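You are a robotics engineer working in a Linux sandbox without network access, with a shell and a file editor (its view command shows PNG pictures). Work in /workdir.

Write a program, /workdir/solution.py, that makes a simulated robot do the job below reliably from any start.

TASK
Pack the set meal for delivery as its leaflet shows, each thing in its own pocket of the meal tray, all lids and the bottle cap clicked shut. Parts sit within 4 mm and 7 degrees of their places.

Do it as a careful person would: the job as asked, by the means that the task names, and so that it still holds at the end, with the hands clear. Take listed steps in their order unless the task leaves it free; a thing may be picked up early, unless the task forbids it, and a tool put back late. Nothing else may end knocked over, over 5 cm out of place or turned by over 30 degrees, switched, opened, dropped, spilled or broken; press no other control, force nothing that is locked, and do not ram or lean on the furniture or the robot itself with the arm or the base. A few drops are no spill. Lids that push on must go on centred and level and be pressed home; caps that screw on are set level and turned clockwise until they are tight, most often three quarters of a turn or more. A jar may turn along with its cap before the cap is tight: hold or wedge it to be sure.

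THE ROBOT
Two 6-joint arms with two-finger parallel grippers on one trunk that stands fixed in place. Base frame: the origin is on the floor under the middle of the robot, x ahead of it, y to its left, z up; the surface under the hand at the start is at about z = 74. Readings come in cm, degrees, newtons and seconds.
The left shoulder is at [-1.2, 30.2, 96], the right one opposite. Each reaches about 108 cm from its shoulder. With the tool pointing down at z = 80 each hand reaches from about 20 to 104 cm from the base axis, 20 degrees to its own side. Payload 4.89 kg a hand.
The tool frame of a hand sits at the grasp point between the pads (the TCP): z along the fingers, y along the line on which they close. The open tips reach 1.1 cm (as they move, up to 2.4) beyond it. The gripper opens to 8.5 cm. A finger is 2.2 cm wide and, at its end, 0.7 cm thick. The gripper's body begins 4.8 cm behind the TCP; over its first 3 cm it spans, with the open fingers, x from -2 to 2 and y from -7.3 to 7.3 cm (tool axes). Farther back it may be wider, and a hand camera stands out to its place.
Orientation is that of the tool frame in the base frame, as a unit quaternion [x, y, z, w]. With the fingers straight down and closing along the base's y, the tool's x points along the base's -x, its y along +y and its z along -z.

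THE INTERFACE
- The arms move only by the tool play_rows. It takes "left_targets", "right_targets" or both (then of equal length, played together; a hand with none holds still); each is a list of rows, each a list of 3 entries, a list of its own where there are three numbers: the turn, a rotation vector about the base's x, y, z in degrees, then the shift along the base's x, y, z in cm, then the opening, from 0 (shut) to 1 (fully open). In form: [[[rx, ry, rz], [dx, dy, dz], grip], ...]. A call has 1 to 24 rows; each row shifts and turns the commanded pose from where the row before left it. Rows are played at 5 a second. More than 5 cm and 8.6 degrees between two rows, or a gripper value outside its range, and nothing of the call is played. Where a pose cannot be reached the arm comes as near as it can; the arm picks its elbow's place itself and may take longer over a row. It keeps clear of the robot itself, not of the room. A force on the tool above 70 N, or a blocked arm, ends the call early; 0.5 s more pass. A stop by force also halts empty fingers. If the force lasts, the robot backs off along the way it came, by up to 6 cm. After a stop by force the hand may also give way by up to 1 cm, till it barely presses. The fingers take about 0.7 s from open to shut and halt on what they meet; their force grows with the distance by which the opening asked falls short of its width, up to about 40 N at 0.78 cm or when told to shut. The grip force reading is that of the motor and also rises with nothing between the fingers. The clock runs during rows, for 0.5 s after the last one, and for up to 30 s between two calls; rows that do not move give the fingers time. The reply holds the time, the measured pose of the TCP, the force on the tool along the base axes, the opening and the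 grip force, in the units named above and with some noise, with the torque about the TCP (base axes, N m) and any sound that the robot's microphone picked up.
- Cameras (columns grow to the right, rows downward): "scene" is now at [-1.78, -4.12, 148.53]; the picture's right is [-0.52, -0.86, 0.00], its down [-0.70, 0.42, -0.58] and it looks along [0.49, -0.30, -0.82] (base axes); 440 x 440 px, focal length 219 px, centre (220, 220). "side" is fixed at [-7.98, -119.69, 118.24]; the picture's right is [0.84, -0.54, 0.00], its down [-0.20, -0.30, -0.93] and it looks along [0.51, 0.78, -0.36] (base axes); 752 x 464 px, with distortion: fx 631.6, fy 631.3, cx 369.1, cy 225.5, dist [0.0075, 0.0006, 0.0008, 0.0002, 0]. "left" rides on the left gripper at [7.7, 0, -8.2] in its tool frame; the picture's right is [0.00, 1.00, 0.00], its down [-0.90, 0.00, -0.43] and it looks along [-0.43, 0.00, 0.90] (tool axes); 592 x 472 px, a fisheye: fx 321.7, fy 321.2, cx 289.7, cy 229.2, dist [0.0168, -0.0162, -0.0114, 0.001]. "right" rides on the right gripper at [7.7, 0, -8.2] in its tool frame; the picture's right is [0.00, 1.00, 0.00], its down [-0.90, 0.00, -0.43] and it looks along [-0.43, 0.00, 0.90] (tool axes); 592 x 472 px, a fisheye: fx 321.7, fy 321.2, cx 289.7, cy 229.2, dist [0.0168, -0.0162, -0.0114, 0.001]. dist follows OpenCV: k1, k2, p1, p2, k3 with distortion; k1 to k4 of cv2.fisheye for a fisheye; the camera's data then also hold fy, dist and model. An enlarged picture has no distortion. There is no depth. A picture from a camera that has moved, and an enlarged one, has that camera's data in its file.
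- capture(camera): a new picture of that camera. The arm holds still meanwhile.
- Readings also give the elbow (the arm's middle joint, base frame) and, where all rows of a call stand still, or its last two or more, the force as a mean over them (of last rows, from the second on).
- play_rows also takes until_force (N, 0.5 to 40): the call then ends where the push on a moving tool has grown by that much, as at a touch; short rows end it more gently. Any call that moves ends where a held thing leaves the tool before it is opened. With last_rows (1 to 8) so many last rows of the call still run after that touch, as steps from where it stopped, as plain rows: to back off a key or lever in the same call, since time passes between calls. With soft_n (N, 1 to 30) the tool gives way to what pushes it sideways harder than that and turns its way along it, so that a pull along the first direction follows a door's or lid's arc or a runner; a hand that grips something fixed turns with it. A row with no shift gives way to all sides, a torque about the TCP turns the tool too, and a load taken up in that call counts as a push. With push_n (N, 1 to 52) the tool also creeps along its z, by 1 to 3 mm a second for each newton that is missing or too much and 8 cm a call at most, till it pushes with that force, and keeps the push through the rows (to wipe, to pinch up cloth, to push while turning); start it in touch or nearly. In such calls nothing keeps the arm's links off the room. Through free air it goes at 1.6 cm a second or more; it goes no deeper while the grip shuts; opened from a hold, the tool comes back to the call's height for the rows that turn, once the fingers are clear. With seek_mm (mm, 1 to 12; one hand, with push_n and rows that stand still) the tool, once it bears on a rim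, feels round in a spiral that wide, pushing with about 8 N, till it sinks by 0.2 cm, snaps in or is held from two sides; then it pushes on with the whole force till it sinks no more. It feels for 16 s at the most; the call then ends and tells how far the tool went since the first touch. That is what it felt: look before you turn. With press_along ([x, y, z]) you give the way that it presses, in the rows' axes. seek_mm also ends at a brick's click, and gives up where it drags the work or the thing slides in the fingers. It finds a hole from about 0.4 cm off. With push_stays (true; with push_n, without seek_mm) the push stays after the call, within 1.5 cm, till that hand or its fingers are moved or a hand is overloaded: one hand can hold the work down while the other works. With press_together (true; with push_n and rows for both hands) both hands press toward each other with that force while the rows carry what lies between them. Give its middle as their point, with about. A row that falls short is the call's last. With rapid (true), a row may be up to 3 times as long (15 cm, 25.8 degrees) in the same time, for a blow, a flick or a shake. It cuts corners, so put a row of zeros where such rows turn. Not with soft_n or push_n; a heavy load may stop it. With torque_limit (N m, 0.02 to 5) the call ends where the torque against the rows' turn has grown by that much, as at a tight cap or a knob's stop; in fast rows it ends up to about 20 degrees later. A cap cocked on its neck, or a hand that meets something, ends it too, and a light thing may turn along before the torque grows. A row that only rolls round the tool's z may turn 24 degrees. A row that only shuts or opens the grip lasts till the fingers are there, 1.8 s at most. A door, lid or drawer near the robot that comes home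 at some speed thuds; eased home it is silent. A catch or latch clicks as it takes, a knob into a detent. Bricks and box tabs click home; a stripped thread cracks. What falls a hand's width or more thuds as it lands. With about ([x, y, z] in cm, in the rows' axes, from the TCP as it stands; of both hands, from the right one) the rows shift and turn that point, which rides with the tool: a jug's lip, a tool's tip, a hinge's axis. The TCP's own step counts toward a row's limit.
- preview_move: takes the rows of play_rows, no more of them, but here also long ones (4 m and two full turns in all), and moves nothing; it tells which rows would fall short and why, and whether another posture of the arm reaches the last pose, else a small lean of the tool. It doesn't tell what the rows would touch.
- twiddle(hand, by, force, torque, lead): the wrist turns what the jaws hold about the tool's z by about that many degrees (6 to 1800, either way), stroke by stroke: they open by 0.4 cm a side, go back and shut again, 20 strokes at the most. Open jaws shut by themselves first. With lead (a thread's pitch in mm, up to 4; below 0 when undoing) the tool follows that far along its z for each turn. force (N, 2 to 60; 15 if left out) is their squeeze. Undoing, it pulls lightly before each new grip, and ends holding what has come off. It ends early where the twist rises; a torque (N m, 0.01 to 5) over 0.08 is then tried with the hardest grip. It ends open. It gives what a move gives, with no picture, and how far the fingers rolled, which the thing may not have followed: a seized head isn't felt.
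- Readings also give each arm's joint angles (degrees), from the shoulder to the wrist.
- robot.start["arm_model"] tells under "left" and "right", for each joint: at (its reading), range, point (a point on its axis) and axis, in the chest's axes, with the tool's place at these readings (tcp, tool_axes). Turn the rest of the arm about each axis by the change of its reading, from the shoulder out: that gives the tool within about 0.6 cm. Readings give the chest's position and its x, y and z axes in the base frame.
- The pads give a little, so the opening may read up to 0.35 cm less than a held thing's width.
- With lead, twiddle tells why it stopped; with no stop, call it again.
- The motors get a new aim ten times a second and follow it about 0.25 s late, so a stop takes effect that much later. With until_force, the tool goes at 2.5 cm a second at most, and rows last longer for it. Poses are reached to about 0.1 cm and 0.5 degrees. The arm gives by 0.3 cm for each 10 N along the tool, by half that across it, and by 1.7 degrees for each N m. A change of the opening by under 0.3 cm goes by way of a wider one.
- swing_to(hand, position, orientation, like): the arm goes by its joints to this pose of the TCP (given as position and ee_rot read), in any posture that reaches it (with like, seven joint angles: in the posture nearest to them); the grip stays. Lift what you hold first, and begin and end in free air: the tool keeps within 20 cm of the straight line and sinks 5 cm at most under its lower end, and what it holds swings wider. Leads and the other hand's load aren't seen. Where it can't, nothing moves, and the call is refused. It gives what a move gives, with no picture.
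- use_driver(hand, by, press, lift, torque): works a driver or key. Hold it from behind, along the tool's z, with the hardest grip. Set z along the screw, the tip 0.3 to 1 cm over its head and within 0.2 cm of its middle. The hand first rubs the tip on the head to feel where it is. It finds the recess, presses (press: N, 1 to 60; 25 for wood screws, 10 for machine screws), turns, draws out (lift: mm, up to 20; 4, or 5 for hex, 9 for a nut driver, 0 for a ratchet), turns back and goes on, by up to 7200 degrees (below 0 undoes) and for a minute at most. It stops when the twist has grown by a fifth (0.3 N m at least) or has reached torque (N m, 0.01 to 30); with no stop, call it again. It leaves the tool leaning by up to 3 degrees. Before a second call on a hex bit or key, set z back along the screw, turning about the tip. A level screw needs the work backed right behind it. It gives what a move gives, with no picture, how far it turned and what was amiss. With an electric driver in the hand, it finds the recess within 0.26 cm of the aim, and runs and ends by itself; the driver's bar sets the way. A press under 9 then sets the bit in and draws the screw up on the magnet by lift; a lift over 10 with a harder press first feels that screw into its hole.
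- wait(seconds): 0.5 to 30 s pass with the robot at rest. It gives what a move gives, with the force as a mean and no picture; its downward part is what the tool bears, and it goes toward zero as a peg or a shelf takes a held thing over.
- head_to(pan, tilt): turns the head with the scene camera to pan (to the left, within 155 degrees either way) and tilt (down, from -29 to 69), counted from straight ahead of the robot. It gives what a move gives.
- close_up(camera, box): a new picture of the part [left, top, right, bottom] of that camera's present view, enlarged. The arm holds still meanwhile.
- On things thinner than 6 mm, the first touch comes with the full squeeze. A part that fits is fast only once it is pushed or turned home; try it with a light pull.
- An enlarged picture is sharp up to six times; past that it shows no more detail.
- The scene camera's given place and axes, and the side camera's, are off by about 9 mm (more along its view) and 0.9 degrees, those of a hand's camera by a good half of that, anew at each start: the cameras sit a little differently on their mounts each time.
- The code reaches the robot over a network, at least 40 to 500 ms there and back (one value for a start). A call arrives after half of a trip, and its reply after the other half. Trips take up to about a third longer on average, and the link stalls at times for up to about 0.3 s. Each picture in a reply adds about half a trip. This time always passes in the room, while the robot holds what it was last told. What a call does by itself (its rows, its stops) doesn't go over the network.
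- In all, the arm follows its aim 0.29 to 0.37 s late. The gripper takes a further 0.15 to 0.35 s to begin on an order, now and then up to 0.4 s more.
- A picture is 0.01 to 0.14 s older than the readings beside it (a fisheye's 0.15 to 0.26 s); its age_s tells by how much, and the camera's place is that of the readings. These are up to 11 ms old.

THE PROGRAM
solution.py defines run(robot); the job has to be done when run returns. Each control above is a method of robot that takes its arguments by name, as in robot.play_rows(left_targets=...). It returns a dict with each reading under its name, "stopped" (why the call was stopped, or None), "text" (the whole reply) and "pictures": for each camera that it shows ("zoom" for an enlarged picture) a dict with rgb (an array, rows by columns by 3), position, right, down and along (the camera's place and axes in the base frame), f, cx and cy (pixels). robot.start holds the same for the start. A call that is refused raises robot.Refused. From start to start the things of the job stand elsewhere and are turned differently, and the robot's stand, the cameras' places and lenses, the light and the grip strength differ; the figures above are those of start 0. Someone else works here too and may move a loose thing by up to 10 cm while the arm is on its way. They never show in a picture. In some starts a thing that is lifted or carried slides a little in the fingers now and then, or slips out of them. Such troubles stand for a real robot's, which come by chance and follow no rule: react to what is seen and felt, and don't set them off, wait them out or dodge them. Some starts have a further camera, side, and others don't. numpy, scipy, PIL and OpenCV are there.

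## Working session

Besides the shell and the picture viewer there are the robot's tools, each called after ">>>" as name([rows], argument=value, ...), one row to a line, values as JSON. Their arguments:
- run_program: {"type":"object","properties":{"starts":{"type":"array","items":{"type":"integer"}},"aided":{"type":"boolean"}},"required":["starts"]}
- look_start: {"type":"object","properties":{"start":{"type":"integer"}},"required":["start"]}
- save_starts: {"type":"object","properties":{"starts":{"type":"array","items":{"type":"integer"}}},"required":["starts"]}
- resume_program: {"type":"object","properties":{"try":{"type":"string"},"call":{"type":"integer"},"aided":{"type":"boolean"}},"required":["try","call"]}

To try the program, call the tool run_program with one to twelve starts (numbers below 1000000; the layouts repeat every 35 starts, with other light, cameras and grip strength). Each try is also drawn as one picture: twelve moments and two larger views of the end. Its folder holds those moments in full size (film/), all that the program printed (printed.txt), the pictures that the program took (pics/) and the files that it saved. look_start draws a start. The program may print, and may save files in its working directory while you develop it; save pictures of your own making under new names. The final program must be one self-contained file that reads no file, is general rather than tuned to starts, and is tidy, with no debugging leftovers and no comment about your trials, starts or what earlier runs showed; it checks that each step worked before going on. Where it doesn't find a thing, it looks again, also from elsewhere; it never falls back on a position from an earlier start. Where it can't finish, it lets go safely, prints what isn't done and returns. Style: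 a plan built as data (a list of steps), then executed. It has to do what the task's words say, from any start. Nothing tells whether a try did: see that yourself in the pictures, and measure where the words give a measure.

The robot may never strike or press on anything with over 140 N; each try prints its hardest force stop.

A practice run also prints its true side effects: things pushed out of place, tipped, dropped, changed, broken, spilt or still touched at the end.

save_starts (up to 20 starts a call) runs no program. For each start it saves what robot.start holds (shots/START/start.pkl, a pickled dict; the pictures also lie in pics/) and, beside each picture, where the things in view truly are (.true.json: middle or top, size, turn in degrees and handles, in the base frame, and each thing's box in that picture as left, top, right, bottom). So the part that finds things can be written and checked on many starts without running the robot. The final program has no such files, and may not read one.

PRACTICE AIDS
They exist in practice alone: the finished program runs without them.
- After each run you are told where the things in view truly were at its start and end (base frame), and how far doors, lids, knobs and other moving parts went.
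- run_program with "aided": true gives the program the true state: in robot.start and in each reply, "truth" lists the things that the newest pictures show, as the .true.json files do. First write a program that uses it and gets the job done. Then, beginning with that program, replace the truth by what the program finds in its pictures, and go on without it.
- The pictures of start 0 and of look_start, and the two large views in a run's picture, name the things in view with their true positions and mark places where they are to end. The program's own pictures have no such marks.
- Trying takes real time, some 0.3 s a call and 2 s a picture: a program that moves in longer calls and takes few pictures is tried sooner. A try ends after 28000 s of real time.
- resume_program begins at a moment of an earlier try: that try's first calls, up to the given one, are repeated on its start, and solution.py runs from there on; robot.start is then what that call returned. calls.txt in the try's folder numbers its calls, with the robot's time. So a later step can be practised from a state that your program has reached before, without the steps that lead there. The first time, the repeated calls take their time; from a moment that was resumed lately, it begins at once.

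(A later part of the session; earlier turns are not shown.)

```bash
cd /workdir; ls; wc -l src/*.py; cat build.sh; cat src/a_head.py
```

```text
__pycache__
build.sh
core.py
dev.py
ed.py
fl.sh
lg.sh
lint.py
mont.py
old
pics
rings.pkl
runs
sh.py
shots
solution.py
src
start0
t1.py
t2.py
t3.py
t4.py
t5.py
t6.py
t_bias.py
t_c2.py
t_col.py
t_crop.py
t_fall0.py
t_far.py
t_feat.py
t_fill.py
t_find.py
t_fit.py
t_held.py
t_hull.py
t_mos.py
t_moved.py
t_plan.py
t_ring.py
t_ring2.py
t_roll.py
t_roll2.py
t_route.py
t_show.py
t_slides.py
t_z.py
truth.py
xlib.py
  183 src/a_head.py
  174 src/b_geom.py
  264 src/c_view.py
  275 src/d_find.py
  111 src/d_find2.py
  185 src/e_arm.py
  106 src/f_room.py
  168 src/g_plan.py
  450 src/h_work.py
   64 src/z_dbg.py
   30 src/z_drop.py
 2010 total
cd /workdir; cat src/[a-h]_*.py src/z_dbg.py > core.py; cp core.py solution.py; [ -n "$1" ] && cat src/z_drop.py >> solution.py; true
"""Pack the set meal into its tray, in the order that the leaflet shows.

Lengths are in cm, angles in degrees, forces in N, all in the robot's base frame.
"""
from contextlib import contextmanager, suppress
from copy import copy
from dataclasses import dataclass, replace
from functools import cache

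import cv2
import numpy as np
from scipy import ndimage
from scipy.optimize import least_squares
from scipy.spatial.transform import Rotation

HANDS = ("left", "right")
TABLE = 74.0

# The tray in its own frame: x to the right and y away from someone who reads its lettering.
TRAY_SIZE = (30.0, 25.3)
TRAY_TOP = 1.6
TRAY_CORNER = 0.9
POCKET_FLOOR = 0.4


@dataclass(frozen=True)
class Pocket:
    x: float
    y: float
    length: float
    width: float = 0.0  # 0 for a round pocket
    turn: float = 0.0


POCKETS = {
    "kimchi": Pocket(-10.8, 8.95, 4.86),
    "radish": Pocket(-3.6, 8.95, 4.86),
    "spinach": Pocket(3.6, 8.95, 4.86),
    "beans": Pocket(10.8, 8.95, 4.86),
    "carrot": Pocket(11.6, 1.35, 4.86),
    "rice": Pocket(-9.0, 1.35, 9.88, 5.08),
    "omelette": Pocket(2.6, 1.35, 9.88, 5.08),
    "roll": Pocket(-7.2, -5.45, 13.48, 4.28),
    "yoghurt": Pocket(3.5, -5.45, 3.95),
    "soy": Pocket(8.2, -5.45, 2.55),
    "seaweed": Pocket(12.4, -6.05, 5.39, 2.45, 90.0),
    "cutlery": Pocket(-3.0, -10.45, 20.39, 2.68),
}


@dataclass(frozen=True)
class Colour:
    """Ranges of hue, saturation, lightness against the table's, and share of the table's own tint."""
    hue: tuple = None
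    saturation: tuple = (-9, 9)
    light: tuple = (-9, 9)
    tint: tuple = (-9, 9)


@dataclass(frozen=True)
class Face:
    """A level section of a thing by which it is spotted."""
    z: float
    length: float
    width: float
    colour: Colour
    crisp: float = 0.5  # how much its outline counts against its colour
    apart: float = 1.0  # how surely that colour is absent round it


ANY, LIGHTER, DARKER = range(3)


@dataclass(frozen=True)
class Ring:
    """A level edge by which a thing is measured; `side` says where it shows: "near", "far" or "all"."""
    z: float
    length: float
    width: float = 0.0
    corner: float = 0.0
    side: str = "all"
    inside: int = ANY  # how it looks inside the ring, against outside
    bulge: float = 0.0  # the radius of a rounded edge that has this ring as its core


@dataclass(frozen=True)
class Kind:
    name: str
    length: float
    width: float  # 0 for a round thing
    height: float
    hold: float  # height of the fingertips over its foot
    widest: tuple  # the heights between which the pads touch it
    faces: tuple
    rings: tuple
    count: int = 1
    sink: float = TRAY_TOP - POCKET_FLOOR  # how far it goes down into its pocket, or over what it closes
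    see_through: bool = False
    sides: tuple = ()  # upright sections, each as long as the thing is across, by which it is spotted when it lies

    def corners(self, margin=0.0):
        """Points round its foot and its top, in its own frame."""
        rim = outline(self.length + 2 * margin, self.width and self.width + 2 * margin, step=1.5)[0]
        return np.vstack([lift3(rim, 0.0), lift3(rim, self.height + margin)])

    def span(self, turn):
        """Its width between fingers that stand at this turn from its long axis."""
        return self.width if self.width and abs(wrap(turn, 180)) < 60 else self.length


def cup(name, colour):
    rings = (Ring(3.8, 5.17, inside=LIGHTER), Ring(3.79, 4.855, inside=DARKER), Ring(3.25, 4.99, side="near", inside=LIGHTER),
             Ring(0.15, 4.4, side="near"))
    return Kind(name, 5.1, 0, 3.8, 1.8, (3.0, 3.8), (Face(3.8, 4.9, 0, colour),), rings)


def tub(name, colour):
    rings = (Ring(3.8, 10.08, 5.255, 0.6, inside=LIGHTER), Ring(3.76, 9.79, 4.995, 0.5, inside=DARKER))
    return Kind(name, 10.0, 5.2, 3.8, 1.8, (3.0, 3.8), (Face(3.8, 10.0, 5.2, colour),), rings)


def lid(name, long, wide, count):
    def ring(z, less, side, inside):
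        return Ring(z, long - less, wide and wide - less, 0.15, side, inside)

    smoky = Colour(tint=(-0.3, 0.9), saturation=(-1, 0.27), light=(-0.5, 0.45))
    rings = (ring(1.0, 0.02, "far", ANY), ring(0.85, 0.14, "far", DARKER),
             ring(0.81, 0.0, "near", LIGHTER), ring(0.05, 0.06, "near", DARKER))
    return Kind(name, long, wide, 1.0, 0.15, (0.0, 1.0), (Face(1.0, long, wide, smoky, 0.8, 0.0),), rings, count, 0.8, True)


PALE = Colour(saturation=(-1, 0.13), light=(0.04, 9), tint=(-9, 0.5))
DARK = Colour(saturation=(-1, 0.3), light=(-9, -0.25), tint=(-9, 0.4))
WHITE = Colour(saturation=(-1, 0.2), light=(-0.05, 9), tint=(-9, 0.6))
PINK = Colour((-60, 20), (0.04, 0.6), (-0.5, 9))
TEAL = Colour((167, 205), (0.2, 9))
KINDS = {kind.name: kind for kind in (
    cup("kimchi", Colour((-39, -5), (0.25, 9))),
    cup("carrot", Colour((-73, -39), (0.25, 9))),
    cup("radish", Colour((-105, -73), (0.25, 9))),
    cup("spinach", Colour((-155, -107), (0.25, 9))),
    cup("beans", DARK),
    tub("rice", PALE),
    tub("omelette", Colour((-115, -55), (0.07, 0.45), (-0.05, 9))),
    lid("cup lid", 5.7, 0, 5),
    lid("tub lid", 10.68, 5.88, 2),
    Kind("roll", 12.8, 4.0, 3.8, 1.5, (1.5, 2.6), (Face(2.8, 12.6, 3.8, PALE, 0.3, 0.7),),
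         (Ring(2.47, 10.2, 1.4, side="far", bulge=1.3),)),
    Kind("yoghurt", 3.8, 0, 7.5, 3.2, (3.2, 5.3), (Face(7.5, 2.4, 0, Colour((-170, -125), (0.45, 9))),),
         (Ring(7.52, 2.42), Ring(0.16, 3.78, side="near")),
         sides=(Face(2.7, 3.9, 5.4, PINK), Face(6.9, 2.4, 1.2, PINK))),
    Kind("soy", 2.4, 0, 5.0, 1.6, (1.6, 3.2), (Face(2.2, 2.5, 0, DARK, 0.2), Face(4.8, 1.2, 0, WHITE)),
         (Ring(4.83, 1.09), Ring(3.95, 1.13, side="near", inside=LIGHTER), Ring(3.45, 2.41), Ring(0.0, 2.42, side="near")),
         sides=(Face(1.8, 2.5, 3.6, DARK), Face(4.4, 1.15, 0.9, WHITE))),
    Kind("seaweed", 5.2, 2.2, 4.5, 2.0, (2.0, 4.2), (Face(4.4, 5.1, 2.1, TEAL, 0.6), Face(2.2, 5.2, 2.2, TEAL, 0.1)),
         (Ring(4.41, 5.05, 2.15, 0.3, "far"), Ring(0.2, 5.03, 1.99, 0.3, "near")), sides=(Face(2.25, 5.15, 4.45, TEAL, 0.7),)),
    Kind("cutlery", 20.0, 2.4, 2.2, 1.3, (1.3, 2.2), (Face(2.2, 20.0, 2.4, Colour((-92, -52), (0.13, 9))),),
         (Ring(2.15, 19.9, 2.35, 0.3),)),
    Kind("cap", 1.75, 0, 1.3, 0.2, (0.2, 1.3), (Face(1.2, 1.7, 0, Colour((-25, 20), (0.25, 9)), 0.35),),
         (Ring(1.3, 1.71, side="far"), Ring(1.3, 1.71, side="near", inside=LIGHTER), Ring(0.0, 1.74, side="near")), sink=1.0),
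)}


@dataclass(frozen=True)
class Step:
    """Put a thing of this kind into its pocket, or press it onto the packed thing named by `onto`."""
    kind: str
    onto: str = ""

    def __str__(self):
        return f"{self.kind} onto {self.onto}" if self.onto else f"{self.kind} into its pocket"


CUPS, TUBS = ("kimchi", "radish", "spinach", "beans", "carrot"), ("rice", "omelette")
PLAN = [
    *(Step(name) for name in CUPS),
    *(Step("cup lid", onto=name) for name in CUPS),
    *(Step(name) for name in TUBS),
    *(Step("tub lid", onto=name) for name in TUBS),
    *(Step(name) for name in ("roll", "yoghurt", "soy", "seaweed")),
    Step("cap", onto="soy"),
    Step("cutlery"),
]
```

```bash
cd /workdir; cat src/h_work.py
```

```text
# ---------------------------------------------------------------- the job

TRIES = 6
NUDGES = ((0, 0), (0, 0), (0, 0.07), (0, -0.07))  # along and across a seat, for one aim after another


class Missing(Trouble):
    """A thing has to be looked for about this place; it may have fallen there."""

    def __init__(self, reason, xy, fallen=False):
        super().__init__(reason)
        self.xy, self.fallen = xy, fallen


def coverage(view, pose, points):
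    """How well the camera that took this view would see the points with its hand in another pose."""
    move = view.tool @ pose.inverse()
    points = move.carry(points)
    way = view.place - points
    return view.sample(points[None])[1][0] * np.clip((way @ move.axes[:, 2] / length(way) - 0.6) / 0.25, 0, 1)


def between_pads(tool, thing):
    """The thing's pose in the tool frame once the pads have centred and squared it."""
    across = tool.axes[:2, 1]
    squared = replace(thing, xy=thing.xy - across * ((thing.xy - tool.place[:2]) @ across),
                      yaw=thing.yaw + wrap(tool.yaw - thing.yaw, 90))
    return tool.inverse() @ squared.pose


class Packer:
    def __init__(self, robot):
        self.link = Link(robot)
        self.arms = [Arm(self.link, hand) for hand in HANDS]
        self.room, self.out = None, list(self.arms)

    # ---- moving

    def park(self, arm):
        side = 20 if arm.hand == "left" else -20
        arm.opening = FULL_OPENING if arm.pose.place[2] > HIGH - 1 else arm.opening
        arm.follow(route(self.room, arm, Pose.of(lift3(arm.base[:2] + 34 * heading(side), HIGH), 0)))
        self.out.remove(arm)

    def travel(self, arm, goal):
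        for other in [other for other in self.out if other is not arm]:
            self.park(other)
        self.out = [arm]
        arm.follow(route(self.room, arm, goal), rest=2)

    # ---- looking

    def find_tray(self):
        """Spots the tray in the first pictures or, failing that, with the head turned to one side after another."""
        views = [arm.first_view for arm in self.arms] + [View(self.link.robot.start, "scene")]
        for pan in (0, 35, -35, 70, -70, None):
            tray, score = max((spot_tray(view, np.array([60.0, 0.0]), 60, TABLE + TRAY_TOP) for view in views), key=lambda s: s[1])
            note('tray', tray.xy, tray.yaw, score)  #dbg
            if score > LEAST_TRAY_MATCH:
                return tray
            if pan is not None:
                self.link.call("head_to", pan=pan, tilt=50)
                views = [View(self.link.robot.capture(camera="scene"), "scene")]
        raise Trouble("the tray is not in sight")

    def calibrate(self, arm):
        """Views of the tray from all round give its pose, and show how the camera really sits on the hand."""
        room, views = self.room, []
        outward = bearing(room.tray.xy - arm.base[:2])
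        for turn, rise, lean, back in ((0, 30, 0, 6), (-70, 14, 0, 2), (-120, 26, 0, 2), (120, 26, 12, 2), (70, 14, -10, 2)):
            place = lift3(room.tray.xy - back * heading(outward + turn), TABLE + rise)
            self.travel(arm, arm.within_reach(Pose.of(place, outward + turn, lean)))
            views.append(arm.look())
            if len(views) == 1:
                room.tray = spot_tray(views[0], room.tray.xy, 8, room.tray.top)[0]
        room.tray, arm.mount, share, _ = fit_tray(views, room.tray, mount=arm.mount, spans=(1.2, 0.8, 0.5, 0.25, 0.15, 0.15))
        note('calibrated', arm.hand, room.tray.xy, room.tray.yaw, arm.mount, share)  #dbg
        arm.calibrated = share > 0.5
        return views

    def look_over(self, cells, had, most):
        """Takes the views that add most to what has been seen of these points."""
        room, options, chosen = self.room, [], []
        arms = [arm for arm in self.arms if arm.calibrated]
        for xy in room.grid.xy[::8, ::8].reshape(-1, 2):
            for arm in arms:
                outward = bearing(xy - arm.base[:2])
                beyond = room.depth[room.grid.index(np.array([xy, xy + 12 * heading(outward)]))]
                nearest = min(length(xy - other.base[:2]) for other in arms)
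                if beyond[0] < -12 or beyond[1] < -4 or length(cells[:, :2] - xy).min() > 25 or length(xy - arm.base[:2]) > nearest + 15:
                    continue
                for turn, lean in ((0, 0), (80, 0), (-80, 0), (155, 25), (-155, 25)):
                    pose = Pose.of(lift3(xy, HIGH), outward + turn, lean)
                    if arm.reaches(pose):
                        options.append((arm, pose, coverage(arm.first_view, pose, cells)))
        while options and len(chosen) < most:
            arm, pose, cover = max(options, key=lambda option: option[2] @ 0.35 ** had)
            if cover @ 0.35 ** had < min(4.0, 0.05 * len(cells)):
                break
            had = had + cover
            chosen.append((arm, pose))
            options = [option for option in options if length(option[1].place - pose.place) > 10]
        views = []
        for arm in sorted(arms, key=lambda arm: arm not in self.out):
            poses = [pose for owner, pose in chosen if owner is arm]
            while poses:
                pose = poses.pop(int(np.argmin([arm.strides(pose, ROW_SHIFT) for pose in poses])))
                self.travel(arm, pose)
                if arm.opening < FULL_OPENING:
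                    arm.set_opening(FULL_OPENING)
                views.append(arm.look())
        return views

    def lacking(self):
        """The kinds, each as often as it is lacking, that are neither packed nor known to stand somewhere."""
        kinds = [KINDS[step.kind] for step in PLAN if step not in self.room.done]
        for thing in self.room.loose:
            kinds.remove(thing.kind)
        return kinds

    def spot(self, views, centre, radius):
        room, grid = self.room, Grid(centre, radius + 10, 0.25)
        allowed = (room.tray.gap(grid.xy) > 0.5) & (length(grid.xy - centre) < radius) & (room.depth[room.grid.index(grid.xy)] > -8)
        candidates = spot_things(views, set(self.lacking()), grid, TABLE, allowed)
        room.loose += choose_apart(candidates, self.lacking(), room.loose)
        note('spotted', [(t.kind.name, t.xy.round(1).tolist(), round(t.score, 2)) for t in room.loose], 'lacking', [k.name for k in self.lacking()])  #dbg

    def cells(self, centre, radius):
        room = self.room
        wanted = (room.depth > -3) & (length(room.grid.xy - centre) < radius) & (room.tray.gap(room.grid.xy) > 0)
        return lift3(room.grid.xy[::3, ::3][wanted[::3, ::3]], TABLE + 2)

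    def survey(self):
        self.room = Room(self.find_tray())
        room, views = self.room, []
        for arm in self.arms:
            self.park(arm)
        arms = sorted(self.arms, key=lambda arm: length(room.tray.xy - arm.base[:2]))
        for arm in arms:
            if arm is arms[0] or length(room.tray.xy - arm.base[:2]) < 88:
                views += self.calibrate(arm)
        room.trace_table(views)
        cells = self.cells(room.tray.xy, WORK_RADIUS - 6)
        views += self.look_over(cells, sum(coverage(view, view.tool, cells) for view in views), 18)
        for arm in arms:
            own = [view for view in views if view.camera == arm.hand]
            if own:
                arm.cast = colour_cast(own)
                for view in own:
                    view.rebalance(arm.cast)
        room.trace_table(views)
        self.spot(views, room.tray.xy, WORK_RADIUS)
        room.trace_table(views)
        room.carve(views, [arm.base for arm in arms])
        dump_room(self)  #dbg

    def search(self, centre, radius):
        cells = self.cells(centre, radius)
        self.spot(self.look_over(cells, np.zeros(len(cells)), 4 if radius < 20 else 18), centre, radius)

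    def look_round(self, centre):
        """Close views of a place from all sides."""
        arms = [arm for arm in self.arms if arm.calibrated]
        arm = min(arms, key=lambda arm: length(centre - arm.base[:2]) - 10 * (arm in self.out))
        outward, views = bearing(centre - arm.base[:2]), []
        for turn, lean in ((-145, 0), (-72, 0), (0, 0), (72, 0), (145, 0)):
            pose = arm.within_reach(Pose.of(lift3(centre, TABLE + 16), outward + turn, lean))
            pose = pose.at_height(max(pose.place[2], self.room.passing_heights(arm, pose)))
            self.travel(arm, arm.within_reach(pose))
            if arm.opening < FULL_OPENING:
                arm.set_opening(FULL_OPENING)
            views.append(arm.look())
        return views

    def track_tray(self, arm, view, focus):
        """Measures the tray anew; says whether it was about where it had been, and looks for it if not."""
        room = self.room
        for thing in room.packed + room.loose:
            view.hide(thing.kind, thing.pose, 0.05)
        tray, _, share, count = fit_tray([view], room.tray, focus)
        note('  tray', tray.xy - room.tray.xy, round(tray.yaw - room.tray.yaw, 2), round(share, 2), count)  #dbg
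        if share > 0.4 and count > 25:
            room.tray = tray
            return True
        for turn in (0, 70, -70):
            yaw = bearing(room.tray.xy - arm.base[:2]) + turn
            self.travel(arm, arm.within_reach(Pose.of(lift3(room.tray.xy + 2 * heading(yaw), HIGH), yaw)))
            view = arm.look()
            rough, score = spot_tray(view, room.tray.xy, 14, room.tray.top)
            tray, _, share, count = fit_tray([view], rough, spans=(1.2, 0.8, 0.5, 0.25, 0.15))
            note('!! tray sought', tray.xy - room.tray.xy, round(tray.yaw - room.tray.yaw, 2), score, round(share, 2), count)  #dbg
            if share > 0.25 and count > 80:
                room.tray = tray
                return False
        raise Trouble("the tray was not found again")

    # ---- handling

    def pick(self, grasp, wary):
        """Measures the thing from close by and grips it; returns False if the grasp has to be planned anew."""
        arm, thing = grasp.arm, grasp.thing
        arm.opening = grasp.opening
        self.travel(arm, (thing.pose @ grasp.pose).raised(grasp.rise))
        view = arm.look()
        seen = fit_standing(view, thing, 2.6, 8.0)
        tag('pick', thing, seen)  #dbg
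        if seen.score > LEAST_FIT and (not wary or fills_its_place(view, seen)):
            shift, thing.xy, thing.yaw = length(seen.xy - thing.xy), seen.xy, seen.yaw
            if shift > 1.0:
                return False
            if self.grip(grasp):
                return True
        self.room.loose.remove(thing)
        raise Missing(f"the {thing.kind.name} was not where it had been", thing.xy)

    def grip(self, grasp):
        """Goes down round the thing and shuts the fingers; says whether they hold it, else backs off."""
        arm, thing, goal = grasp.arm, grasp.thing, grasp.thing.pose @ grasp.pose
        arm.settle(goal.at_height(arm.pose.place[2]), 0.15)
        if not arm.lower(goal.place[2] + 0.05, 6.0, 0.5):
            arm.settle(goal, 0.15)
            arm.set_opening(0.0)
            note('  gripped', arm.width, grasp.span, arm.force, (goal.inverse() @ arm.pose).place)  #dbg
            if abs(arm.width - grasp.span) < 0.45:
                arm.load = Load(thing.kind, between_pads(arm.pose, thing), arm.width)
                self.room.loose.remove(thing)
                return True
            arm.set_opening(max(grasp.opening, arm.width + 0.5))
        arm.follow([goal.raised(grasp.rise)])
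        return False

    def lookout(self, arm, goal):
        """A pose over the goal from which the camera sees the seat, past the load or through it."""
        kind = arm.load.kind
        wide = kind.width or kind.length
        for rise in np.arange(1.5 if kind.see_through else 3.0, 12, 1.5):
            if kind.see_through:
                shifts = [(0.0, 0.0)]
            elif kind.width:
                shifts = [(0.0, side * (1.3 * wide + 0.6)) for side in (1, -1)]
            else:
                shifts = [(max(wide + 0.3 - rise * np.tan(np.radians(36 - goal.lean)), 0.0), 0.0)]
            poses = [goal.shifted(lift3(turn2(goal.yaw) @ shift, kind.sink + rise)) for shift in shifts]
            for pose in sorted(poses, key=lambda pose: length(pose.place[:2] - self.room.tray.xy)):
                if arm.reaches(pose) and self.room.clearance(arm, pose, arm.width, arm.load) > 0.8:
                    return pose
        return arm.within_reach(goal.raised(kind.sink + 5.0))

    def aim(self, arm, step, nudge):
        """Measures the load and its seat in one picture; returns the tool's pose that seats it, or None to look anew."""
        room, load = self.room, arm.load
        seat = room.seat(step)
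        stand, cost = best_release(room, arm, load, seat)
        if cost == np.inf:
            raise Trouble(f"the {step.kind} cannot be put in place as it is held")
        self.travel(arm, self.lookout(arm, stand @ load.pose.inverse()))
        view, expected = arm.look(), arm.pose @ load.pose
        pose, score = fit_held(view, load.kind, expected)
        if score < LEAST_FIT:
            raise Trouble(f"the {step.kind} does not sit properly in the fingers")
        load.pose = arm.pose.inverse() @ pose
        view.hide(load.kind, pose, 0.1)
        below = step.onto and fit_standing(view, room.seat(Step(step.onto)), 0.6, 3.0)
        if step.onto: tag('below', room.seat(Step(step.onto)), below)  #dbg
        slid = length(pose.carry(load.kind.corners()) - expected.carry(load.kind.corners())).max() > 0.8
        if not self.track_tray(arm, view, seat.xy) or slid:
            return None
        target = below if below and below.score > LEAST_FIT else room.seat(step)
        target = replace(seat, xy=target.xy + turn2(target.yaw) @ nudge,
                         yaw=target.yaw + bearing(stand.axes[:2, 0]) - seat.yaw)
        return target.pose @ load.pose.inverse()

    def insert(self, arm, step, goal):
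        """Lowers the load into its seat and presses a lid till it clicks; says whether it went home, else backs off."""
        kind, floor, clicks = arm.load.kind, goal.place[2], self.link.clicks

        def short():
            return arm.pose.place[2] - floor

        def home():
            return self.link.clicks > clicks if step.onto else short() < 0.25

        hover = goal.raised(kind.sink + 0.3)
        arm.follow([goal.at_height(arm.pose.place[2]), hover], 2.0, 0)
        arm.settle(hover, 0.05)
        felt('hover', arm, goal)  #dbg
        arm.lower(floor - 0.5, min(12.0, 65 / kind.length), 0.25)
        felt('lowered', arm, goal)  #dbg
        if short() > kind.sink - 0.3 and kind.length < 7:
            arm.play([STILL] * 2, push_n=15.0, seek_mm=3.0, press_along=[0, 0, -1])
            felt('sought', arm, goal)  #dbg
        if short() < kind.sink - 0.3:
            for force in (20.0, 32.0) if step.onto else (10.0,):
                if not home():
                    arm.lower(floor - 0.3 - 0.03 * force, force, 0.2)
                    felt('pressed', arm, goal)  #dbg
            if home() or abs(short()) < (0.2 if step.onto else kind.sink / 2):
                return True
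        arm.follow([arm.pose.at_height(floor + kind.sink + 1.0)], 1.0, 0)
        return False

    def release(self, arm, gap, rise):
        """Opens the fingers by this gap on each side and draws the hand straight up."""
        arm.load = None
        arm.set_opening(min(arm.width + 2 * gap, FULL_OPENING))
        arm.follow([arm.within_reach(arm.pose.raised(rise))], 1.5, 2)

    def place(self, arm, step):
        clicks = self.link.clicks
        for nudge in NUDGES:
            goal = self.aim(arm, step, nudge)
            if goal and self.insert(arm, step, goal):
                break
        else:
            raise Trouble(f"the {step.kind} would not go home")
        seat = self.room.seat(step)
        self.release(arm, RELEASE_GAP, look_rise(seat.kind))
        seen = fit_standing(arm.look(), seat, 0.8, 6.0)
        tag('placed', seat, seen)  #dbg
        if seen.score < LEAST_FIT and not (step.onto and self.link.clicks > clicks):
            raise Missing(f"the {step.kind} is not in its place", seat.xy, True)
        self.room.done.append(step)

    def set_down(self, arm, stops):
        """Leaves the load on the table, at the first of these places."""
        load, stop = arm.load, next(stops, None)
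        if not stop:
            raise Trouble(f"there is no free place for the {load.kind.name}")
        goal = best_release(self.room, arm, load, stop)[0] @ load.pose.inverse()
        note('  set down at', stop.xy, stop.yaw)  #dbg
        self.travel(arm, goal.raised(2.0))
        arm.lower(goal.place[2] - 1.0, 4.0, 0.25)
        self.release(arm, 0.7, look_rise(load.kind))
        self.room.loose.append(stop)

    def let_go(self, arm, seat):
        """Frees the hand after a mishap: a load goes onto the table nearby, and the fingers leave what they touch."""
        with suppress(Trouble):
            if arm.load:
                self.set_down(arm, stopovers(self.room, arm, arm.load, arm.pose.place[:2], seat))
                self.room.loose.pop()
                return
        with suppress(Trouble):
            if arm.load:
                arm.lower(TABLE, 4.0, 0.5)
            self.release(arm, 0.5, 6.0)

    @contextmanager
    def carrying(self, arm, seat):
        """Whatever goes wrong with a load leaves the hand free and the thing to be looked for."""
        try:
            yield
        except Missing:
            raise
        except Trouble as trouble:
            note('!!', trouble, arm.pose.place, arm.width)  #dbg
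            behind = 0 if arm.load else 5.0 * arm.course
            self.let_go(arm, seat)
            raise Missing(str(trouble), arm.pose.place[:2] - behind, True) from trouble

    def move_nearer(self, arm, seat):
        """Leaves the load on the table where one grasp will do to pack it."""
        stops = stopovers(self.room, arm, arm.load, arm.pose.place[:2], seat)
        self.set_down(arm, (stop for stop in stops if best_grasp(self.room, self.arms, stop, seat)))

    def recover(self, seat, centre):
        """Finds a thing that has fallen. If it leans or lies, or rests on something, it is stood on the table again."""
        room, kind = self.room, seat.kind
        pose = find_fallen(self.look_round(centre), kind, centre, room.loose + room.packed)
        if not pose:
            return
        if pose.axes[2, 2] > np.cos(np.radians(8)) and pose.place[2] < TABLE + 0.5 and room.tray.gap(pose.place[:2]) > 0:
            room.loose.append(Thing(kind, pose.place[:2], float(bearing(pose.axes[:2, 0])), TABLE))
            return
        arm, goal, span, opening = rescue_grasp(room, self.arms, kind, pose)
        note('  rescue', arm.hand, goal.place, 'yaw %.0f lean %.0f roll %.2f' % (goal.yaw, goal.lean, goal.axes[2, 1]), span, opening)  #dbg
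        above = goal.shifted(-look_rise(kind) * goal.axes[:, 2])
        self.travel(arm, arm.within_reach(above.raised(3.0)))
        arm.opening = opening
        arm.follow([above], rest=4)
        arm.look()  #dbg
        if arm.feel(goal, 5.0, 0.3):
            arm.follow([arm.pose.raised(0.1)])
        arm.set_opening(0.0)
        felt('rescued w %.2f' % arm.width, arm, goal)  #dbg
        with self.carrying(arm, seat):
            if abs(arm.width - span) > 0.6:
                raise Trouble(f"the fallen {kind.name} was not gripped")
            arm.load = Load(kind, arm.pose.inverse() @ pose, arm.width)
            arm.follow([arm.pose.raised(2.5)], 0.8, 0)
            arm.look()  #dbg
            self.move_nearer(arm, seat)

    def attempt(self, step, wary):
        """Packs the step's thing or, if no single grasp will do for that, moves it to a better place."""
        room, seat = self.room, self.room.seat(step)
        things = [thing for thing in room.loose if thing.kind is seat.kind]
        direct = [grasp for grasp in (best_grasp(room, self.arms, thing, seat) for thing in things) if grasp]
        grasps = direct or [grasp for grasp in (best_grasp(room, self.arms, thing) for thing in things) if grasp]
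        if not grasps:
            raise Trouble(f"the {step.kind} is out of reach")
        grasp = min(grasps, key=lambda grasp: grasp.cost + 0.3 * (grasp.arm not in self.out))
        arm = grasp.arm
        note('==', step, 'RELAY' * (not direct), arm.hand, 'lean %.0f' % grasp.pose.lean, 'turn %.0f' % grasp.pose.yaw, grasp.pose.place, 'cost %.2f' % grasp.cost, 't', self.link.reading['time_s'])  #dbg
        if self.pick(grasp, wary):
            with self.carrying(arm, seat):
                if direct:
                    self.place(arm, step)
                else:
                    self.move_nearer(arm, seat)

    def carry_out(self, step):
        """Tries a step till it is done. A lost thing is looked for where it was last, and then everywhere."""
        room, kind, lost = self.room, KINDS[step.kind], None
        for count in range(TRIES):
            try:
                if lost and lost.fallen:
                    self.recover(room.seat(step), lost.xy)
                if lost and kind in self.lacking():
                    self.search(lost.xy, 14.0)
                lost = None
                if all(thing.kind is not kind for thing in room.loose):
                    self.search(room.tray.xy, WORK_RADIUS)
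                if all(thing.kind is not kind for thing in room.loose):
                    print(f"{step}: the {step.kind} is not in sight")
                    return
                self.attempt(step, count == 0)
            except Trouble as trouble:
                print(f"{step}: {trouble}")
                note('!!', trouble)  #dbg
                lost = trouble if isinstance(trouble, Missing) else None
            if step in room.done:
                return


def run(robot):
    packer = Packer(robot)
    try:
        packer.survey()
        for step in PLAN + PLAN:
            if step not in packer.room.done and (not step.onto or Step(step.onto) in packer.room.done):
                packer.carry_out(step)
        for arm in list(packer.out):
            packer.park(arm)
    except Trouble as trouble:
        print(f"Stopped: {trouble}")
    left = [str(step) for step in PLAN if not packer.room or step not in packer.room.done]
    print("Not done: " + ", ".join(left) if left else "The meal is packed.")
```

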